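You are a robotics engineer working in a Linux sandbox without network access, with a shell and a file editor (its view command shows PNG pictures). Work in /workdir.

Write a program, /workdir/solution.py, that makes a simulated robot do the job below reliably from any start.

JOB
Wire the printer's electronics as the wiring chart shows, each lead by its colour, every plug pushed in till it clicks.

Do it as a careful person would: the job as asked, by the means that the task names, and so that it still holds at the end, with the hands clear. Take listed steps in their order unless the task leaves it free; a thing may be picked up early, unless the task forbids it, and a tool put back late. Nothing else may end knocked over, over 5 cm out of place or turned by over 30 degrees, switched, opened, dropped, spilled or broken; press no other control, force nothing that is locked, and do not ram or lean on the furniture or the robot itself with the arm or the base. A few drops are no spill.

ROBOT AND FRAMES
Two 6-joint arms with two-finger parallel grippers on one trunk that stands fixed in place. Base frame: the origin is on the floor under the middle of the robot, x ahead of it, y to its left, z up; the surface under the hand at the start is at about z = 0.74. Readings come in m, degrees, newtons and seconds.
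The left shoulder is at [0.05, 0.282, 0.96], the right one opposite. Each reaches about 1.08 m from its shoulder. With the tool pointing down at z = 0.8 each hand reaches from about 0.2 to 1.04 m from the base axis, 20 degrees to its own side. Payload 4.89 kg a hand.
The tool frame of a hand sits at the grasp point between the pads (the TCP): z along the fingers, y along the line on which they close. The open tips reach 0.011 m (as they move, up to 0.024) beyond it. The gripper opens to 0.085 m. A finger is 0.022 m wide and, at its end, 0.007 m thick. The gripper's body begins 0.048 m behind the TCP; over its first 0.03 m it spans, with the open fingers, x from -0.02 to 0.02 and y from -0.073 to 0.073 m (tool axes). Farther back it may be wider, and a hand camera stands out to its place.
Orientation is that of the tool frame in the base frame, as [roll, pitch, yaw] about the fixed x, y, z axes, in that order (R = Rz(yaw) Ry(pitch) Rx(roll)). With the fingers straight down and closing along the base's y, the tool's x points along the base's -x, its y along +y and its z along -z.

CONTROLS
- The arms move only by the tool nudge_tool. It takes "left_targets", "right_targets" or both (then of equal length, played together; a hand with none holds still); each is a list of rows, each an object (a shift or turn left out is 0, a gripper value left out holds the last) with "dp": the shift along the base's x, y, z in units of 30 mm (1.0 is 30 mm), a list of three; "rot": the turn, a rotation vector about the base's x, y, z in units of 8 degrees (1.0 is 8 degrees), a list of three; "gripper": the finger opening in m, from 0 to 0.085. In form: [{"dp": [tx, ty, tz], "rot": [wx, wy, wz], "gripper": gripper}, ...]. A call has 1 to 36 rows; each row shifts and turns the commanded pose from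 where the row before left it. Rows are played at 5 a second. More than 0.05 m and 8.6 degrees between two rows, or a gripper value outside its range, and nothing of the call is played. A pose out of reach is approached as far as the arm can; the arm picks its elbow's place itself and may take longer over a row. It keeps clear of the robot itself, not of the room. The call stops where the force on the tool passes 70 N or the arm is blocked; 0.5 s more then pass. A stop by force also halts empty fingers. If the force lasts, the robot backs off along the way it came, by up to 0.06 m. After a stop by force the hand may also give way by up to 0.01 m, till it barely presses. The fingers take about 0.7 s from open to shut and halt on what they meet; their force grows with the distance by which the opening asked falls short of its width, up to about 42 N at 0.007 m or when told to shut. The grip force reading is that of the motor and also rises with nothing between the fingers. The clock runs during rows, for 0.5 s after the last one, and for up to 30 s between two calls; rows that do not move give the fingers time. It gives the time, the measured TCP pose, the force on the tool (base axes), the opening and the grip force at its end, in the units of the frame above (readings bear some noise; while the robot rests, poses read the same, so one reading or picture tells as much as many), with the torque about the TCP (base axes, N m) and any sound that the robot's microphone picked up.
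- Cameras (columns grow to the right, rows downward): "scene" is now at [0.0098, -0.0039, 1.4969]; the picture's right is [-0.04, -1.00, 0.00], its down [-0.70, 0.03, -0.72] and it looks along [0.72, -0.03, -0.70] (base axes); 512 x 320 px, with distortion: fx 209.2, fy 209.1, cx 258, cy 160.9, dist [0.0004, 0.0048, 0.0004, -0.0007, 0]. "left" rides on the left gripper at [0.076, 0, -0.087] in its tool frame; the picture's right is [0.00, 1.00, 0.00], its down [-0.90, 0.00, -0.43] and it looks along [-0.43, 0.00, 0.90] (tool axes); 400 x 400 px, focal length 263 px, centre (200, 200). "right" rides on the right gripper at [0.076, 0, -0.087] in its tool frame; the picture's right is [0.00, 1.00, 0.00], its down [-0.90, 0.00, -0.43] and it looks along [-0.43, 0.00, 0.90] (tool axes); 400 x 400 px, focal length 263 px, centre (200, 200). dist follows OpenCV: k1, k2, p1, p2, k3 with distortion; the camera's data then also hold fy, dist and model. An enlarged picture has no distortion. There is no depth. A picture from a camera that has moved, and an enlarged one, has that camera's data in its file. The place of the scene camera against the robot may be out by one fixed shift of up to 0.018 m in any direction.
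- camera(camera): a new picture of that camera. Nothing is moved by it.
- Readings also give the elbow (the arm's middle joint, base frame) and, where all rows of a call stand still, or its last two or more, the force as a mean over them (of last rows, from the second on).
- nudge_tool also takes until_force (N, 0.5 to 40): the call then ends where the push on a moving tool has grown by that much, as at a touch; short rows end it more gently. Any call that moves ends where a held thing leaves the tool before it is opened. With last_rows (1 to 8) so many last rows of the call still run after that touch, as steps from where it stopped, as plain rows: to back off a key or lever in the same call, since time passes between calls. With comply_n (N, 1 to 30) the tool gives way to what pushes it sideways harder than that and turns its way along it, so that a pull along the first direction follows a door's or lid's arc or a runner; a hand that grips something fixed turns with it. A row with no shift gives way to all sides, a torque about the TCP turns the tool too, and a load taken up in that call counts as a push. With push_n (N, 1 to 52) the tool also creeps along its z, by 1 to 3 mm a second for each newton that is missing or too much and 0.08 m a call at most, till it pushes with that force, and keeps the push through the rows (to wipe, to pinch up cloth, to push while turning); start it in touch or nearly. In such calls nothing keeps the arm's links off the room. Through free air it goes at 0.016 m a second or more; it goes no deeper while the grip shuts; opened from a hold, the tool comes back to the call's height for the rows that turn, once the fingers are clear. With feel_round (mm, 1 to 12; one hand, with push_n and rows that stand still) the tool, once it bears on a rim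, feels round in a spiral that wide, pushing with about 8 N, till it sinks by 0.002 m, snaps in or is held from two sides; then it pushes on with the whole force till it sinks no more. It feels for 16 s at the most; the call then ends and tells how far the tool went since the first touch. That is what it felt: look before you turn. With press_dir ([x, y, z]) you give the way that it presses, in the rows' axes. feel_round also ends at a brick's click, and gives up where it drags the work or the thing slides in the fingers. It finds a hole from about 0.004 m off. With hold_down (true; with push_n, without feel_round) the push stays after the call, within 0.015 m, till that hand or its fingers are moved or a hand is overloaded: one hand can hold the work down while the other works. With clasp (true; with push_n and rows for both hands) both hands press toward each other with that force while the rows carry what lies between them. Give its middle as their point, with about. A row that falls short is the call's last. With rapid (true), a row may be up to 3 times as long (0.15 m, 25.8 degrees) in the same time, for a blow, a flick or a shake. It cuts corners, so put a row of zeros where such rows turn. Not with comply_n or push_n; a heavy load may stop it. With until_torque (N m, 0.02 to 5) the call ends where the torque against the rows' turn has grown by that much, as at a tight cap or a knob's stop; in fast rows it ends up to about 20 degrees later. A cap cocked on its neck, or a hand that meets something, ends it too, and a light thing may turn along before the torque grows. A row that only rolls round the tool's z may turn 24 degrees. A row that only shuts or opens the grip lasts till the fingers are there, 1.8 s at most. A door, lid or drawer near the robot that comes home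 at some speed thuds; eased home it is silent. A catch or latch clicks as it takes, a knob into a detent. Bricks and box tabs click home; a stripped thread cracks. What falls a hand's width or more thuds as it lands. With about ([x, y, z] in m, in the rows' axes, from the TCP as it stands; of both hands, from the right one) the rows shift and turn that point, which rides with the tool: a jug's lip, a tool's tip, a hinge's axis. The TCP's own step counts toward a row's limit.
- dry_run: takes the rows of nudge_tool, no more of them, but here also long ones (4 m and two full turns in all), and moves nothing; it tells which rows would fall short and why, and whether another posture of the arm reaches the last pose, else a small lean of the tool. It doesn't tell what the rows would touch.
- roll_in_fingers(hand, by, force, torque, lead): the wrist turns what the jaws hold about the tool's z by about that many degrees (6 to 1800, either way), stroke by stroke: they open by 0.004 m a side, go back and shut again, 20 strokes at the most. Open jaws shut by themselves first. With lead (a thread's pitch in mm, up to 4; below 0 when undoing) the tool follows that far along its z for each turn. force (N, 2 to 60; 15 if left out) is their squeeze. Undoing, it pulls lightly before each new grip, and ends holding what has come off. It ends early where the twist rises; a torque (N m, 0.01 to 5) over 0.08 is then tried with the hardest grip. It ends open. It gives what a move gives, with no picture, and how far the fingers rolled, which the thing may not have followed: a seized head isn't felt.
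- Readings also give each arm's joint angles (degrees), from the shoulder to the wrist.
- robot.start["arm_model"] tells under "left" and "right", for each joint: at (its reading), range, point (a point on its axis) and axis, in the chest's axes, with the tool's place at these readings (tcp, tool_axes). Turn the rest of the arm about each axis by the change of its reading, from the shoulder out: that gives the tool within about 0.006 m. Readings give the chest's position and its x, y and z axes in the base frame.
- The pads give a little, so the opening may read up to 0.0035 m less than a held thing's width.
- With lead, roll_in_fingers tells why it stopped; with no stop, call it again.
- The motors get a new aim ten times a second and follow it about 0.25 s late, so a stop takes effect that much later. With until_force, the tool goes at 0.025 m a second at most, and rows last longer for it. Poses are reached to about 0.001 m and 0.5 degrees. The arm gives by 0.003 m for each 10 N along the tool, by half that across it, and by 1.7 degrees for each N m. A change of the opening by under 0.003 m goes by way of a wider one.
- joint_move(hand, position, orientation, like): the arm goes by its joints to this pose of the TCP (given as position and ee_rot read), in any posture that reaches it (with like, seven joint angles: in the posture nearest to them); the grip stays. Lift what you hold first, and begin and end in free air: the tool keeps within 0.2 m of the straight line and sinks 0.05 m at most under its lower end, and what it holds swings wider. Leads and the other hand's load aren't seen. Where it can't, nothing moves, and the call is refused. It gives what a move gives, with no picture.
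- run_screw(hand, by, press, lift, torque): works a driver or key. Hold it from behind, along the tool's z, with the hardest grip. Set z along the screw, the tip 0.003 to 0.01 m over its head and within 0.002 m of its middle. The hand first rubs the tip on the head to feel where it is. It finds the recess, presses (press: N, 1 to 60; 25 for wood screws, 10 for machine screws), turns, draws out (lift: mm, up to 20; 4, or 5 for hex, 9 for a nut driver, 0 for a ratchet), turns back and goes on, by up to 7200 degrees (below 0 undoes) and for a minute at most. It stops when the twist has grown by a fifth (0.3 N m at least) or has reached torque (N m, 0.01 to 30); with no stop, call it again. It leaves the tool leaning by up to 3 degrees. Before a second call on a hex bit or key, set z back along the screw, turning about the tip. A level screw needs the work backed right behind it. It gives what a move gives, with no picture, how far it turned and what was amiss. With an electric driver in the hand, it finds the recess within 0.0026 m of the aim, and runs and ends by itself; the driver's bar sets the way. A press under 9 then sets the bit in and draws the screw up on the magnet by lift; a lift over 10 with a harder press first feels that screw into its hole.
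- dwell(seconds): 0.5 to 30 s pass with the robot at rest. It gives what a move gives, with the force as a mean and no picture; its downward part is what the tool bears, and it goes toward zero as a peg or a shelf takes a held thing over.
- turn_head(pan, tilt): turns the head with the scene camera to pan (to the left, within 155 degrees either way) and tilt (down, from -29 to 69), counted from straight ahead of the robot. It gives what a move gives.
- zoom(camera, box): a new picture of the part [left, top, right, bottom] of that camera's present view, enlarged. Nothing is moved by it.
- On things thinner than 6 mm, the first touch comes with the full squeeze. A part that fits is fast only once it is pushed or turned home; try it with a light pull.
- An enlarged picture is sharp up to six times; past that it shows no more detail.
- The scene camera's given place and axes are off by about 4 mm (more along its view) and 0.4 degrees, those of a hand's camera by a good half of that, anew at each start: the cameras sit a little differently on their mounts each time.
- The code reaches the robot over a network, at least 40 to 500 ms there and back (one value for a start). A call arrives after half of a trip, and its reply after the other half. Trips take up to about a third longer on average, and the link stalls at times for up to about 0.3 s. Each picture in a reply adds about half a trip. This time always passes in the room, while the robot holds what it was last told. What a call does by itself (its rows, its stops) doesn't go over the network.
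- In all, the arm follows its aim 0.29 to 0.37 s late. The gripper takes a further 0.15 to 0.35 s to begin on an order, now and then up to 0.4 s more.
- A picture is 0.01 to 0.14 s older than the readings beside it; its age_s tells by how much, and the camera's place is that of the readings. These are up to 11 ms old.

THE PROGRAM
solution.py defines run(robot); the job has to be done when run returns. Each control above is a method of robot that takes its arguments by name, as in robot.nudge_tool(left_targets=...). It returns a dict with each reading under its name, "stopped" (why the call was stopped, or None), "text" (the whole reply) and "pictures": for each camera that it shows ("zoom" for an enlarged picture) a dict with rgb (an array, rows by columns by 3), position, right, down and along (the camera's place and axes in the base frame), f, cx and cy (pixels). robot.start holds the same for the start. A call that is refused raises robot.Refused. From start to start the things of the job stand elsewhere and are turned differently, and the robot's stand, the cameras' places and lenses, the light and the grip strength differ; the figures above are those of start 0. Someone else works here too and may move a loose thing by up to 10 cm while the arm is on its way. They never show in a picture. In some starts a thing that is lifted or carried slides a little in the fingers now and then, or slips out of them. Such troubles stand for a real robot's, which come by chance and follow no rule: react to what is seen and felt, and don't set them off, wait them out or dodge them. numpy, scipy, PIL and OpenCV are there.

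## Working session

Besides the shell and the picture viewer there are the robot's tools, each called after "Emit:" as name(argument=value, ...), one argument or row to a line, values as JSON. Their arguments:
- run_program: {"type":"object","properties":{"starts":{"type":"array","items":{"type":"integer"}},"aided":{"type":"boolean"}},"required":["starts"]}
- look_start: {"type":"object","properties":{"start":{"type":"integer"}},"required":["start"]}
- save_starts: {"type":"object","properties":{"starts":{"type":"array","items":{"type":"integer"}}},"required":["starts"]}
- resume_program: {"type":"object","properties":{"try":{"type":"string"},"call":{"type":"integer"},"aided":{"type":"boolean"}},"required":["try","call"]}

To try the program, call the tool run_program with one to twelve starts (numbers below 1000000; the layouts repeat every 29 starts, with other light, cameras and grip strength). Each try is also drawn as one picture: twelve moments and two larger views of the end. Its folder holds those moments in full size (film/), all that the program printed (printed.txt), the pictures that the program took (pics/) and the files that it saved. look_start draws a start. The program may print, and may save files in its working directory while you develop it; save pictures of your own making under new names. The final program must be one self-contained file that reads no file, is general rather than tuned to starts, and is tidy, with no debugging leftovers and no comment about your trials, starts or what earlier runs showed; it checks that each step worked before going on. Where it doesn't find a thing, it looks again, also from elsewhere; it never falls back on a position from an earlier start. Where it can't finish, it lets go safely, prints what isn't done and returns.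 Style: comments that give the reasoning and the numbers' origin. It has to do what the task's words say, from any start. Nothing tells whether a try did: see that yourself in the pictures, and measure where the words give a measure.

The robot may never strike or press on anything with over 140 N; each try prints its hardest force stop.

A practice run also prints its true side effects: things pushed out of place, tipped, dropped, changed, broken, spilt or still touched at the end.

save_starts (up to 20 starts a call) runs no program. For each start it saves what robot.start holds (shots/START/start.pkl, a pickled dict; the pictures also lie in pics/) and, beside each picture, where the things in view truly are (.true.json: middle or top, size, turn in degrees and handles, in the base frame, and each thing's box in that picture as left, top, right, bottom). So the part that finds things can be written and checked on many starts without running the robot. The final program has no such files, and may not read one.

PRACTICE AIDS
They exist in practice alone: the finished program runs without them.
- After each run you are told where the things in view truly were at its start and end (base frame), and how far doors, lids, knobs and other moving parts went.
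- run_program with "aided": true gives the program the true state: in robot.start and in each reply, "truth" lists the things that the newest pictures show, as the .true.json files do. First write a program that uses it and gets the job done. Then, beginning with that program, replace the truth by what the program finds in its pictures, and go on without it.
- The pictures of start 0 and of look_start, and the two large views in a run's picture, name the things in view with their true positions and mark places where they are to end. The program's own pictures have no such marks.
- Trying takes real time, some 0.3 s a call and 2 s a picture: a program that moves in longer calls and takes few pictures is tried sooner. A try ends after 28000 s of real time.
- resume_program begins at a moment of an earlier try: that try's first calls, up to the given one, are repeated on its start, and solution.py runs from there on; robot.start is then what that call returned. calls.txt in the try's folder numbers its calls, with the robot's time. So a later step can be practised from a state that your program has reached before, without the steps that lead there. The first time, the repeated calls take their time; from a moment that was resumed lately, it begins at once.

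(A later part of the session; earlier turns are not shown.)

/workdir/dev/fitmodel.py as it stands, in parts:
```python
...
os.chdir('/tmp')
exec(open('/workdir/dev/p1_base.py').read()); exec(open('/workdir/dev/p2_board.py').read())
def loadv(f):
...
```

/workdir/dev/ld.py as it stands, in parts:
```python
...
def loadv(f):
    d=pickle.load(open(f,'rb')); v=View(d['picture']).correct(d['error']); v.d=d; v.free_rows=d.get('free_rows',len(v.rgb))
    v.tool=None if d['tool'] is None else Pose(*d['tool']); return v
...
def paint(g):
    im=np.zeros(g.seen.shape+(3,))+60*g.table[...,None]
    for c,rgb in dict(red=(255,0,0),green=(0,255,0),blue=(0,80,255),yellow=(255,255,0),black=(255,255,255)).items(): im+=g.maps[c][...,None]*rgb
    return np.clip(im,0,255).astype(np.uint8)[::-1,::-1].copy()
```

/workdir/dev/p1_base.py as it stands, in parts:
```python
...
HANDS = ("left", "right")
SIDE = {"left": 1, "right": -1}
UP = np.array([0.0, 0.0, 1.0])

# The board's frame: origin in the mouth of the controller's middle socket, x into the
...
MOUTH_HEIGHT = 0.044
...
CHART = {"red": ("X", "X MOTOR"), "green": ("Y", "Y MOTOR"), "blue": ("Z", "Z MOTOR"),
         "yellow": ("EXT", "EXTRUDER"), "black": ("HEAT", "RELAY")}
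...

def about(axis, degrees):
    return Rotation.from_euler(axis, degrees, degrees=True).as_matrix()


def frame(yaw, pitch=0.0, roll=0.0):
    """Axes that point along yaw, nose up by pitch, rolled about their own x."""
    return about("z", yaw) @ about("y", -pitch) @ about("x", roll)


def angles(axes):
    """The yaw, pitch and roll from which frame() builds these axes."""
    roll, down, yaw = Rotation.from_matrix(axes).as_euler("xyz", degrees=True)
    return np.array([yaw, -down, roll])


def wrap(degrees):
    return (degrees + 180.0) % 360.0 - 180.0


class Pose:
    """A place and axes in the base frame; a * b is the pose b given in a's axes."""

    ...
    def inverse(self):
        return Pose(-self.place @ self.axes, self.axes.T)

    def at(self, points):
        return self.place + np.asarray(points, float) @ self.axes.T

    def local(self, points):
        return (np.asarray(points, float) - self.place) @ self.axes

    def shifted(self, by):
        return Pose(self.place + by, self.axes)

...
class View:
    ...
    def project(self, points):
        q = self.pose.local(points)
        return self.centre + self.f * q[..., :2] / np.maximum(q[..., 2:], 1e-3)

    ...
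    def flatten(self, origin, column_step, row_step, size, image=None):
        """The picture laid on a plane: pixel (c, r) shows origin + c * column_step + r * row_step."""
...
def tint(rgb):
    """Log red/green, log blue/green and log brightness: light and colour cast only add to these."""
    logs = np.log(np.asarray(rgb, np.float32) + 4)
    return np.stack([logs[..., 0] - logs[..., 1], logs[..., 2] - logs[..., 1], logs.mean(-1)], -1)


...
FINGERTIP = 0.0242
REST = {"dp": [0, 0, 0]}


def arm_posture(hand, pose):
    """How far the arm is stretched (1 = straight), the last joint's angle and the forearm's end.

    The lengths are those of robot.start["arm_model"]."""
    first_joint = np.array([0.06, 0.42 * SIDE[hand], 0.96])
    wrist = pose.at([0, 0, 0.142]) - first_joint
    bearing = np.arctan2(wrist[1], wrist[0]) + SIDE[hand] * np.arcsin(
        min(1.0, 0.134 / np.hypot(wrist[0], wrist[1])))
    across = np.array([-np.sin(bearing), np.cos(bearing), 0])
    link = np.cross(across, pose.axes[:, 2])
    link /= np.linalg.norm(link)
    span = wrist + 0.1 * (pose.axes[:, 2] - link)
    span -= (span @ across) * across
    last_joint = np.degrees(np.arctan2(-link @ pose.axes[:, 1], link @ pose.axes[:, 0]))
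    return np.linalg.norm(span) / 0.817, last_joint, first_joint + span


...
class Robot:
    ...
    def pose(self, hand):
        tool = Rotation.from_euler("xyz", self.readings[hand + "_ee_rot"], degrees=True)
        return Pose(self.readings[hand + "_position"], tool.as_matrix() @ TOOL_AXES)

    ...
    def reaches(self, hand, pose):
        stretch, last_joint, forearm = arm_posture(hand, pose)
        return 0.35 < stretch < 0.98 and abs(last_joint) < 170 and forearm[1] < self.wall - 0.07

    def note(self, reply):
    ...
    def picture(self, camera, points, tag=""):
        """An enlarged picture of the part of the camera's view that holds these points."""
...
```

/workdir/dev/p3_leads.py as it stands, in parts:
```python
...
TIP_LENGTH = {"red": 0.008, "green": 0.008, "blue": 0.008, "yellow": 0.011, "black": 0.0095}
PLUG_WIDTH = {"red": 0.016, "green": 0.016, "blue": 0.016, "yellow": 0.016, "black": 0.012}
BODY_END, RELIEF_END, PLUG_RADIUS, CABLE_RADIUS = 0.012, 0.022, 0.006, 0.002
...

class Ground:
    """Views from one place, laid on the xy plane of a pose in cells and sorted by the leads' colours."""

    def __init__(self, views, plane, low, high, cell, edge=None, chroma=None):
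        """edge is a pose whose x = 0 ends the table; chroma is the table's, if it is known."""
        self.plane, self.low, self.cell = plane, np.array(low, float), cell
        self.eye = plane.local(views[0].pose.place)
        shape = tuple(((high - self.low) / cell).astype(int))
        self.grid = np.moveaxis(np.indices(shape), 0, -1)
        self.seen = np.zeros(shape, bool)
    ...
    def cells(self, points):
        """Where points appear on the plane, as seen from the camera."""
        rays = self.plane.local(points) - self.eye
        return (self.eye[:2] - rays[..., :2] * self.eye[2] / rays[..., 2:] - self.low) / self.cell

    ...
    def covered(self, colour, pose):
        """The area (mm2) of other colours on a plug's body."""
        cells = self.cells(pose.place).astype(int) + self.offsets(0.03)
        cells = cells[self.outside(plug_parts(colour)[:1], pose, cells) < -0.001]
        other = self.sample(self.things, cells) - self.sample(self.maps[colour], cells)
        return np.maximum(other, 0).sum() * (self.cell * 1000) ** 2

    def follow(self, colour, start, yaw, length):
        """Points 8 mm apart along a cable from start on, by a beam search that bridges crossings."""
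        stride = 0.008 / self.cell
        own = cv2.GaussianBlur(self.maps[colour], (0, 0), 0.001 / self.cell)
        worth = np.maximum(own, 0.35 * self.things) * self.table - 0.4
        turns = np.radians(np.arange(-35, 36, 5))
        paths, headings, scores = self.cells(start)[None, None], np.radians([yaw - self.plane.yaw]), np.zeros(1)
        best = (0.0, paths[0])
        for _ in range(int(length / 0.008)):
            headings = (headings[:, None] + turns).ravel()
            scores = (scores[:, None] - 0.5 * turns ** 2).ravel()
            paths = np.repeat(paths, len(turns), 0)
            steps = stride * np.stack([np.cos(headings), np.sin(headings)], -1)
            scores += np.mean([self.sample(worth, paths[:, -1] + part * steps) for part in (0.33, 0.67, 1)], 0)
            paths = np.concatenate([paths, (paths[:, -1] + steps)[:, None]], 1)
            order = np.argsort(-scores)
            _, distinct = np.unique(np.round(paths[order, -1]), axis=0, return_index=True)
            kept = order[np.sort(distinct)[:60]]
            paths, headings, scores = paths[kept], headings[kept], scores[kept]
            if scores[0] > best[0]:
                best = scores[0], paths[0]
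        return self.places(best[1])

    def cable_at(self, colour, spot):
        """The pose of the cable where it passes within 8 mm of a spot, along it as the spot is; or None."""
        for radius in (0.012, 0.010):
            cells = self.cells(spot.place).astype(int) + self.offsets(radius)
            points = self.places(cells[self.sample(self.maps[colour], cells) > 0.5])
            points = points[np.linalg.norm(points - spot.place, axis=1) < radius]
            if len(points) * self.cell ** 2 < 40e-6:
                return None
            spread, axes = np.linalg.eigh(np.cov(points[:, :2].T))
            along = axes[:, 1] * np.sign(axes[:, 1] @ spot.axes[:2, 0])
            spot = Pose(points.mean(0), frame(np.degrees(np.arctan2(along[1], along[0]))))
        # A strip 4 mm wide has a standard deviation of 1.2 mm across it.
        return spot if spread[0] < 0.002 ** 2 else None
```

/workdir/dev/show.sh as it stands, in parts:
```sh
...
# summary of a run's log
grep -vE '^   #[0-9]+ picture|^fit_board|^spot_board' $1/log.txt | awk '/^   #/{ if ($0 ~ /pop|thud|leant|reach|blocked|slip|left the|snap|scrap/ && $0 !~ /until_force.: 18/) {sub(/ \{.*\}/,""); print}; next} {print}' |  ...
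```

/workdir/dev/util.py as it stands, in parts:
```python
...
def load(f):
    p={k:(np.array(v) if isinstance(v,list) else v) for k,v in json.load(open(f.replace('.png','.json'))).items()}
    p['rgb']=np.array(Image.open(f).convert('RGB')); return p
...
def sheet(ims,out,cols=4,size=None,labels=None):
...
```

View /tmp/held.png

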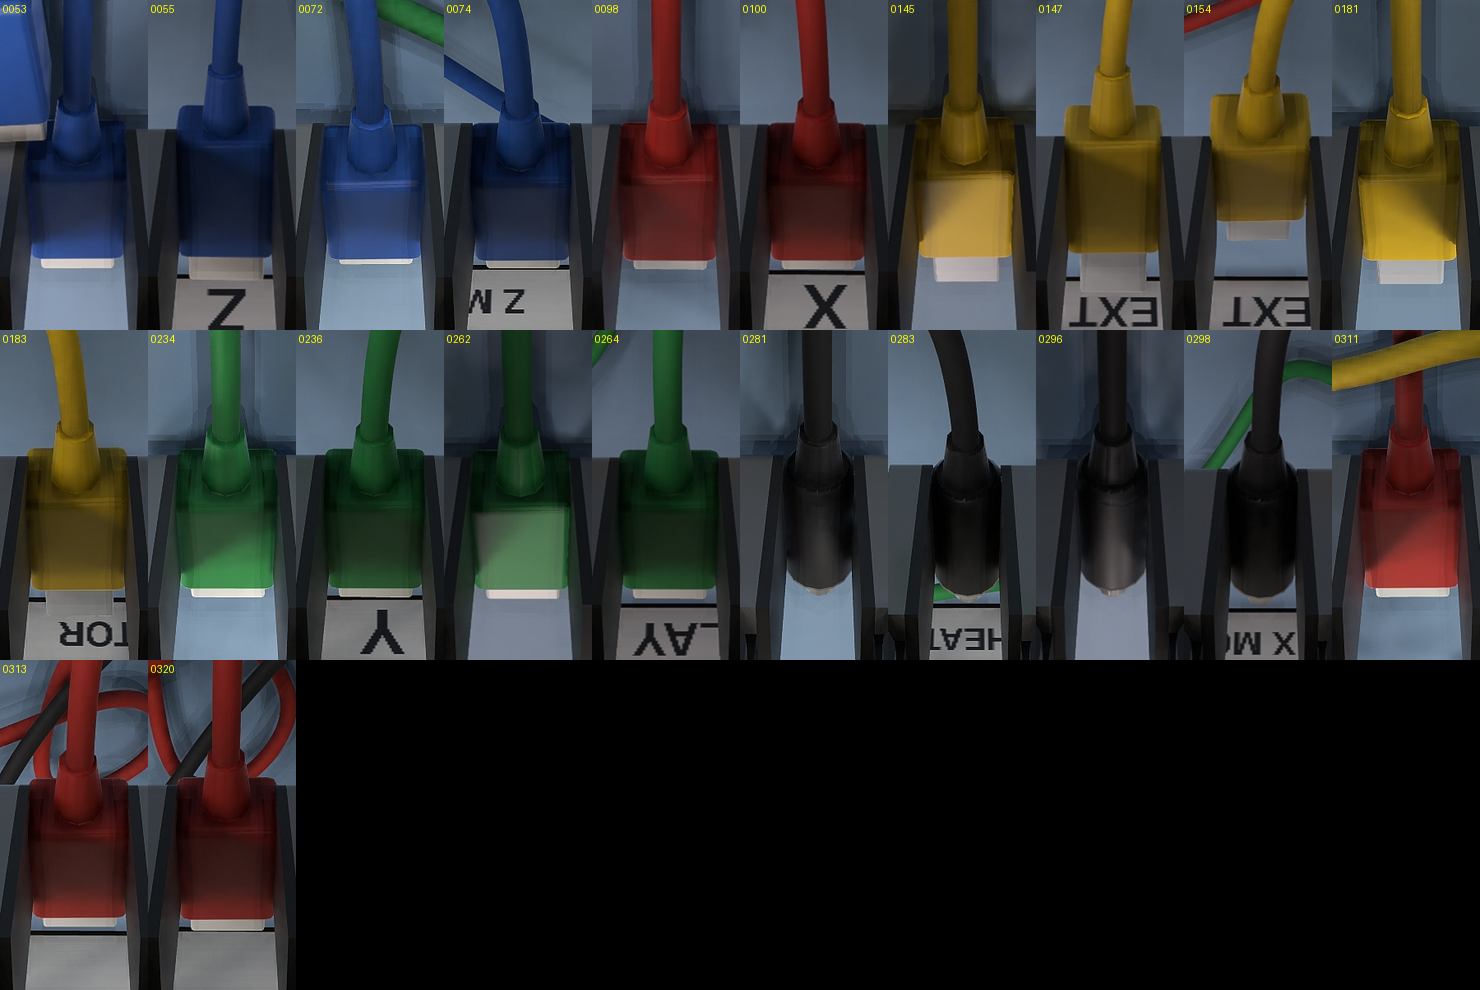

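```bash
cd /workdir; cat > dev/slide.py <<'EOF'
exec(open('/workdir/dev/ld.py').read())
def ends_in_hand(view, colour, plug):
    """rear and front edges"""
    cell, half = 0.0002, PLUG_WIDTH[colour] / 2
    out=[]
    for edge, lanes in (([-BODY_END, 0, -0.005 if colour!='black' else -0.002], (half - 0.0028, half - 0.001)), ([BODY_END, 0, 0.005], (0, 0.003))):
        columns = int((lanes[1]-lanes[0]) / cell)
        # across the line of sight
        p=plug.at(edge)
        sight=p-view.pose.place; sight/=np.linalg.norm(sight)
        along=np.cross(sight,plug.axes[:,1]); along*=np.sign(along@plug.axes[:,0])
        strengths=[]
        for side in (-1,1):
            strip = view.flatten(p + plug.axes[:,1]*side*lanes[0] - 0.005*along, plug.axes[:,1]*side*cell, along*cell, (columns, 51))
            profile=tint(strip).mean(1)
            strengths.append(np.linalg.norm(ndimage.gaussian_filter1d(profile,1.2,axis=0,order=1,mode='nearest'),axis=1))
        s=np.sqrt(strengths[0]*strengths[1])
        out+=[(np.argmax(s)-25)*cell*1000, s.max()]
    return np.round(out,2)
for RD in sorted(glob.glob(sys.argv[1])):
    prev=None
    for f in sorted(glob.glob(RD+'/f0*.pkl')):
        n=os.path.basename(f)[1:5]
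        colour,pl,x,direction,chroma=pickle.load(open(f,'rb')); plug=Pose(*pl)
        v=loadv(RD+'/v%s_held.pkl'%n)
        if direction==[1,0,0]: held=v.tool.inverse()*plug; first=True
        else: first=False
        plug=v.tool*held
        e=ends_in_hand(v,colour,plug)
        tr=[(np.round(plug.local(t['centre'])*1000+[5-TIP_LENGTH[colour]*500,0,0],1),t['tilt']) for t in (v.d['truth']['things'] if isinstance(v.d['truth'],dict) else v.d['truth']) if t['name']==colour+' plug' and np.linalg.norm(plug.local(t['centre']))<0.02]
        if first: e0=e; t0=tr
        else: print(RD[-6:],n,colour,e0,e,'shift',np.round((e-e0)[[0,2]],1),'true',np.round(tr[0][0]-t0[0][0],1)[[0,2]],t0[0][1],tr[0][1])
EOF
python3 dev/slide.py '/workdir/runs/012_start*'
```

```text
start0 0044 red [0.4  0.35 0.4  0.38] [0.4  0.42 1.8  0.44] shift [0.  1.4] true [-0.4  0. ] 90 90
start0 0103 red [0.4  0.37 0.4  0.28] [0.   0.43 0.2  0.38] shift [-0.4 -0.2] true [-0.1 -0.2] 90 90
start0 0119 blue [0.4  0.2  0.6  0.31] [0.6  0.35 2.4  0.61] shift [0.2 1.8] true [-0.1  0.4] 90 90
start0 0134 blue [1.8  0.14 0.8  0.29] [1.8  0.4  3.   0.64] shift [0.  2.2] true [0.7 0. ] 85 84
start0 0151 yellow [1.8  0.39 1.6  0.22] [0.4  0.35 1.   0.31] shift [-1.4 -0.6] true [-0.5 -0.7] 90 94
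start0 0197 yellow [0.4  0.5  0.4  0.34] [-0.8   0.37  0.    0.32] shift [-1.2 -0.4] true [-0.2 -0.5] 90 95
start0 0213 green [0.8  0.39 0.8  0.36] [0.6  0.39 0.4  0.34] shift [-0.2 -0.4] true [0.5 0.4] 90 90
start0 0229 green [0.6  0.32 0.8  0.24] [0.2  0.38 0.4  0.39] shift [-0.4 -0.4] true [-0.2  0.2] 90 90
start0 0244 black [-1.6   0.1   0.2   0.22] [-2.6   0.16  2.8   0.61] shift [-1.   2.6] true [-0.5 -1. ] 90 91
start0 0261 black [-1.2   0.09  0.6   0.1 ] [-1.8   0.18  1.8   0.56] shift [-0.6  1.2] true [ 0.  -0.2] 90 90
start5 0055 red [0.2  0.38 0.4  0.35] [0.2  0.42 3.6  0.51] shift [0.  3.2] true [-0.3 -0.3] 90 90
start5 0075 red [2.4  0.37 0.2  0.23] [2.8  0.45 4.4  0.55] shift [0.4 4.2] true [-0.2 -0.3] 79 79
start5 0095 green [0.4  0.32 0.6  0.28] [1.   0.43 3.8  0.52] shift [0.6 3.2] true [ 0.7 -0.2] 90 90
start5 0110 green [0.2  0.31 0.2  0.3 ] [0.6  0.45 2.4  0.61] shift [0.4 2.2] true [0.3 0. ] 90 90
start5 0136 yellow [0.2  0.35 0.2  0.33] [0.6  0.36 0.6  0.31] shift [0.4 0.4] true [-0.4  0.5] 90 90
start5 0154 yellow [0.2  0.39 0.6  0.33] [0.4  0.4  0.6  0.31] shift [0.2 0. ] true [ 0.1 -0.2] 91 91
start5 0192 blue [0.2  0.26 1.   0.23] [0.4  0.34 3.4  0.54] shift [0.2 2.4] true [ 0.1 -0.4] 93 93
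start5 0218 blue [0.4  0.2  0.8  0.28] [0.4  0.35 2.6  0.41] shift [0.  1.8] true [-0.1 -0.4] 90 91
start5 0233 black [-1.4   0.08  0.4   0.23] [-3.    0.26  3.4   0.58] shift [-1.6  3. ] true [-0.2  0.5] 90 90
start5 0249 black [-1.2   0.11  0.4   0.22] [-1.    0.22  2.6   0.53] shift [0.2 2.2] true [-0.2  0.5] 90 90
start7 0055 blue [3.8  0.18 0.6  0.34] [-1.8   0.34  0.4   0.3 ] shift [-5.6 -0.2] true [ 0.6 -2.7] 90 105
start7 0074 blue [1.2  0.21 0.8  0.32] [1.   0.44 0.8  0.3 ] shift [-0.2  0. ] true [ 0.5 -0.3] 86 89
start7 0100 red [0.4  0.45 0.4  0.37] [0.6  0.5  2.2  0.67] shift [0.2 1.8] true [0.4 0.1] 90 90
start7 0147 yellow [0.2  0.38 0.4  0.23] [-3.6   0.33 -1.8   0.33] shift [-3.8 -2.2] true [-0.8 -3.5] 90 103
start7 0154 yellow [0.2  0.38 0.4  0.23] [3.   0.11 2.2  0.69] shift [2.8 1.8] true [-3.4 -5.9] 90 83
start7 0183 yellow [0.4  0.45 0.4  0.38] [0.   0.38 0.4  0.3 ] shift [-0.4  0. ] true [0.4 0.2] 90 92
start7 0236 green [0.2  0.33 0.4  0.38] [0.2  0.46 1.8  0.66] shift [0.  1.4] true [ 0.3 -0.2] 90 90
start7 0264 green [0.6  0.33 0.6  0.27] [0.2  0.48 3.2  0.68] shift [-0.4  2.6] true [-0.9 -0.4] 90 90
start7 0283 black [-1.4   0.12  0.2   0.21] [-1.8   0.22  1.6   0.67] shift [-0.4  1.4] true [-0.2  0.2] 90 90
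start7 0298 black [-1.    0.11  0.8   0.11] [-1.4   0.23  2.2   0.72] shift [-0.4  1.4] true [0.5 0. ] 90 90
start7 0313 red [0.4  0.39 0.6  0.41] [0.4  0.16 3.   0.69] shift [0.  2.4] true [0.7 0.4] 90 90
start7 0320 red [0.4  0.39 0.6  0.41] [0.   0.32 0.6  0.44] shift [-0.4  0. ] true [ 0.1 -0.3] 90 92
```

```bash
cd /workdir/dev; mkdir -p old1; cp p*.py old1/; python3 - <<'EOF'
import re
s=open('p1_base.py').read()
s=s.replace('''def about(axis, degrees):
    return Rotation.from_euler(axis, degrees, degrees=True).as_matrix()


def frame(yaw, pitch=0.0, roll=0.0):
    """Axes that point along yaw, nose up by pitch, rolled about their own x."""
    return about("z", yaw) @ about("y", -pitch) @ about("x", roll)


def angles(axes):
    """The yaw, pitch and roll from which frame() builds these axes."""
    roll, down, yaw = Rotation.from_matrix(axes).as_euler("xyz", degrees=True)
    return np.array([yaw, -down, roll])
''','''def frame(yaw, pitch=0.0, roll=0.0):
    """Axes that point along yaw, nose up by pitch, rolled about their own x."""
    turns = np.radians([yaw, pitch, roll])
    (cy, cp, cr), (sy, sp, sr) = np.cos(turns), np.sin(turns)
    level = np.array([[cy * cp, -sy, -cy * sp], [sy * cp, cy, -sy * sp], [sp, 0, cp]])
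    return level @ np.array([[1, 0, 0], [0, cr, -sr], [0, sr, cr]])


def angles(axes):
    """The yaw, pitch and roll from which frame() builds these axes."""
    return np.degrees([np.arctan2(axes[1, 0], axes[0, 0]), np.arcsin(np.clip(axes[2, 0], -1, 1)),
                       np.arctan2(axes[2, 1], axes[2, 2])])


def heading(direction):
    return np.degrees(np.arctan2(direction[1], direction[0]))
''')
s=s.replace('''    first_joint = np.array([0.06, 0.42 * SIDE[hand], 0.96])
    wrist = pose.at([0, 0, 0.142]) - first_joint
''','''    wrist = pose.at([0, 0, 0.142]) - FIRST_JOINT[hand]
''').replace("last_joint, first_joint + span","last_joint, FIRST_JOINT[hand] + span")
s=s.replace('''REST = {"dp": [0, 0, 0]}
''','''FIRST_JOINT = {hand: np.array([0.06, 0.42 * SIDE[hand], 0.96]) for hand in HANDS}
REST = {"dp": [0, 0, 0]}
''')
s=s.replace('''        stretch, last_joint, forearm = arm_posture(hand, pose)
        return 0.35 < stretch < 0.98 and abs(last_joint) < 170 and forearm[1] < self.wall - 0.07
''','''        """Whether an arm gets to a pose, clear of the wall and of the other hand at its home."""
        stretch, last_joint, forearm = arm_posture(hand, pose)
        arm = np.concatenate([np.linspace(FIRST_JOINT[hand], forearm, 8), pose.at([[0, 0, 0], [0, 0, 0.24]])])
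        apart = np.linalg.norm((arm - self.HOME[OTHER[hand]].place)[:, :2], axis=1).min()
        return 0.35 < stretch < 0.98 and abs(last_joint) < 170 and forearm[1] < self.wall - 0.07 and apart > 0.2
''')
s=s.replace('''SIDE = {"left": 1, "right": -1}
''','''SIDE = {"left": 1, "right": -1}
OTHER = {"left": "right", "right": "left"}
''')
open('p1_base.py','w').write(s)

s=open('p3_leads.py').read()
s=s.replace('''spot = Pose(points.mean(0), frame(np.degrees(np.arctan2(along[1], along[0]))))''','''spot = Pose(points.mean(0), frame(heading(along)))''')
s=s.replace('''class Ground:
''','''def rear_edge_shift(view, colour, plug):
    """How far (m) a held plug's lower rear edge appears off its place in the hand's own picture.

    A plug that has tipped in the fingers moves it by about 0.2 mm a degree."""
    cell, half = 0.0002, PLUG_WIDTH[colour] / 2
    edge = plug.at([-0.0115, 0, -0.0042] if colour == "black" else [-0.0115, 0, -0.005])
    upward = np.cross(edge - view.pose.place, plug.axes[:, 1])
    upward /= np.linalg.norm(upward)
    # The edge shows on both sides of the strain relief; a cable behind it seldom does.
    strength = 1
    for across in (plug.axes[:, 1], -plug.axes[:, 1]):
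        strip = view.flatten(edge + across * (half - 0.0022) - 25 * cell * upward, across * cell, upward * cell, (7, 51))
        strength = strength * np.linalg.norm(ndimage.gaussian_filter1d(tint(strip).mean(1), 1.2, 0, order=1), axis=1)
    return (np.argmax(strength) - 25) * cell


class Ground:
''')
s=s.replace('''    def follow(self''','''    def area(self, cells):
        """The area (mm2) of a mask or map."""
        return cells.sum() * (self.cell * 1000) ** 2

    def lead(self, colour):
        """The cells of a lead: those of its colour on the table, without specks."""
        labels, _ = ndimage.label((self.maps[colour] > 0.5) & self.table)
        large = np.bincount(labels.ravel()) * self.cell ** 2 > 40e-6
        return large[labels] & (labels > 0)

    def buried(self, colour, others):
        """The area (mm2) in which a lead's line is broken by these other leads, as they lie on it."""
        disc = cv2.getStructuringElement(cv2.MORPH_ELLIPSE, (int(0.013 / self.cell) | 1,) * 2)
        whole = cv2.morphologyEx(self.lead(colour).astype(np.uint8), cv2.MORPH_CLOSE, disc) > 0
        return sum(self.area(whole & self.lead(other)) for other in others)

    def follow(self''')
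s=s.replace("return np.maximum(other, 0).sum() * (self.cell * 1000) ** 2","return self.area(np.maximum(other, 0))")
open('p3_leads.py','w').write(s)
EOF
cat > t1.py <<'EOF'
exec(open('/workdir/dev/ld.py').read())
for a in ((10,20,30),(-170,-40,5)): print(angles(frame(*a)), np.abs(frame(*a)-Rotation.from_euler('ZYX',[a[0],-a[1],a[2]],degrees=True).as_matrix()).max())
for RD in sorted(glob.glob('/workdir/runs/012_start*')):
    out=[]
    for f in sorted(glob.glob(RD+'/f0*.pkl')):
        n=os.path.basename(f)[1:5]
        colour,pl,x,direction,chroma=pickle.load(open(f,'rb')); plug=Pose(*pl)
        v=loadv(RD+'/v%s_held.pkl'%n)
        if direction==[1,0,0]: held=v.tool.inverse()*plug; continue
        plug=v.tool*held
        tr=[t['tilt'] for t in (v.d['truth']['things'] if isinstance(v.d['truth'],dict) else v.d['truth']) if t['name']==colour+' plug' and np.linalg.norm(plug.local(t['centre']))<0.02]
        out.append('%s %.1f (%s)'%(colour,rear_edge_shift(v,colour,plug)*1000,tr[0]))
    print(', '.join(out))
ims=[]
for RD,k in (('012_start0',0),('012_start5',0),('012_start7',0),('012_start5',2),('012_start5',6),('012_start7',-1)):
    RD='/workdir/runs/'+RD
    s=pickle.load(open(sorted(glob.glob(RD+'/s0*.pkl'))[0],'rb')); board=Pose(*s['board']); table=board.shifted(-MOUTH_HEIGHT*UP)
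    fs=sorted(glob.glob(RD+'/v*_survey.pkl')); vs=[loadv(f) for f in list(zip(fs[::2],fs[1::2]))[k]]
    g=Ground(vs, table.shifted(CABLE_RADIUS * UP), [-0.47, -0.6], [0.03, 0.62], 0.001, table)
    print(RD[-6:],k,{c:(g.area(g.lead(c)),g.buried(c,[o for o in CHART if o!=c])) for c in CHART})
    for c in CHART: g.maps[c]=g.lead(c).astype(np.float32)
    ims.append(paint(g))
sheet(ims,'/tmp/a.png',cols=2,size=800)
EOF
python3 t1.py | sed 's/np.float64//g'
```

```text
[10. 20. 30.] 1.1102230246251565e-16
[-170.  -40.    5.] 4.440892098500626e-16
red 0.2 (90), red -0.2 (90), blue 0.2 (90), blue 1.4 (84), yellow 0.2 (94), yellow -1.2 (95), green 0.2 (90), green 0.0 (90), black 3.8 (91), black 0.0 (90)
red -0.2 (90), red 2.6 (79), green 0.6 (90), green 0.2 (90), yellow 0.4 (90), yellow 0.2 (91), blue 0.0 (93), blue 0.0 (91), black -1.8 (90), black 0.4 (90)
blue -2.2 (105), blue 0.6 (89), red 0.4 (90), yellow -4.0 (103), yellow 2.6 (83), yellow -0.2 (92), green 0.0 (90), green 0.0 (90), black 0.0 (90), black 0.0 (90), red 0.0 (90), red -0.2 (92)
start0 0 {'red': ((2884.0), (0.0)), 'green': ((2917.0), (0.0)), 'blue': ((3128.0), (0.0)), 'yellow': ((2582.0), (0.0)), 'black': ((2526.0), (8.0))}
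start5 0 {'red': ((2098.0), (0.0)), 'green': ((2370.0), (0.0)), 'blue': ((2832.0), (0.0)), 'yellow': ((2029.0), (0.0)), 'black': ((2302.0), (0.0))}
start7 0 {'red': ((2423.0), (0.0)), 'green': ((2444.0), (0.0)), 'blue': ((2819.0), (0.0)), 'yellow': ((2291.0), (0.0)), 'black': ((1911.0), (0.0))}
start5 2 {'red': ((2404.0), (0.0)), 'green': ((2143.0), (0.0)), 'blue': ((2943.0), (0.0)), 'yellow': ((1899.0), (0.0)), 'black': ((2292.0), (0.0))}
start5 6 {'red': ((1417.0), (0.0)), 'green': ((1881.0), (0.0)), 'blue': ((2687.0), (14.0)), 'yellow': ((1894.0), (0.0)), 'black': ((2307.0), (0.0))}
start7 -1 {'red': ((1919.0), (0.0)), 'green': ((1289.0), (1.0)), 'blue': ((1315.0), (0.0)), 'yellow': ((1647.0), (0.0)), 'black': ((1290.0), (0.0))}
```

View /tmp/a.png

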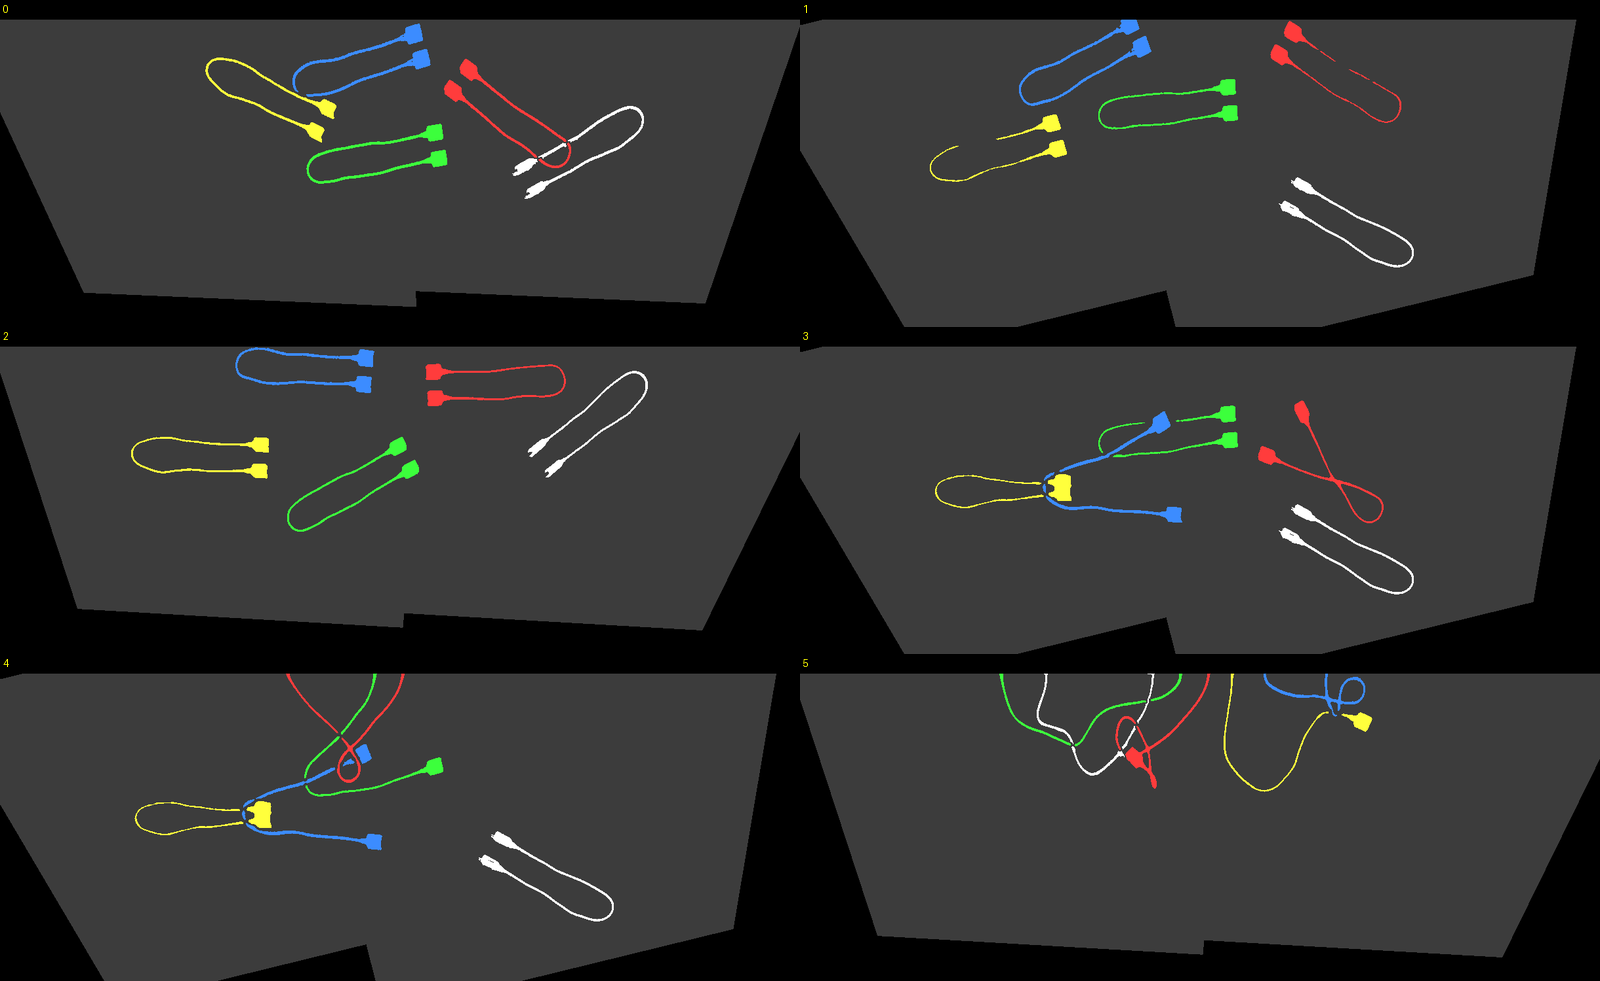

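```bash
cd /workdir/dev; cat > t2.py <<'EOF'
exec(open('/workdir/dev/ld.py').read())
ims=[];L=[]
for RD in sorted(glob.glob('/workdir/runs/012_start*')):
    for f in sorted(glob.glob(RD+'/f0*.pkl')):
        n=os.path.basename(f)[1:5]
        colour,pl,x,direction,chroma=pickle.load(open(f,'rb')); plug=Pose(*pl)
        v=loadv(RD+'/v%s_held.pkl'%n)
        if direction==[1,0,0]: held=v.tool.inverse()*plug; continue
        if colour!='black': continue
        plug=v.tool*held
        im=(255*(v.rgb/255.)**0.6).astype(np.uint8)
        for s in (1,-1):
            a,b=v.project(plug.at([[-0.0115,s*0.0038,-0.0042],[-0.0115,s*0.005,-0.0042]]))
            cv2.line(im,tuple(np.round(a).astype(int).tolist()),tuple(np.round(b).astype(int).tolist()),(255,0,255),1)
        c=v.project(plug.at([-0.0115,0,-0.0042])).astype(int)
        ims.append(im[c[1]-90:c[1]+90,c[0]-80:c[0]+80]); L.append(n)
sheet(ims,'/tmp/a.png',cols=6,size=290,labels=L)
EOF
python3 t2.py
```

```text
(no output)
```

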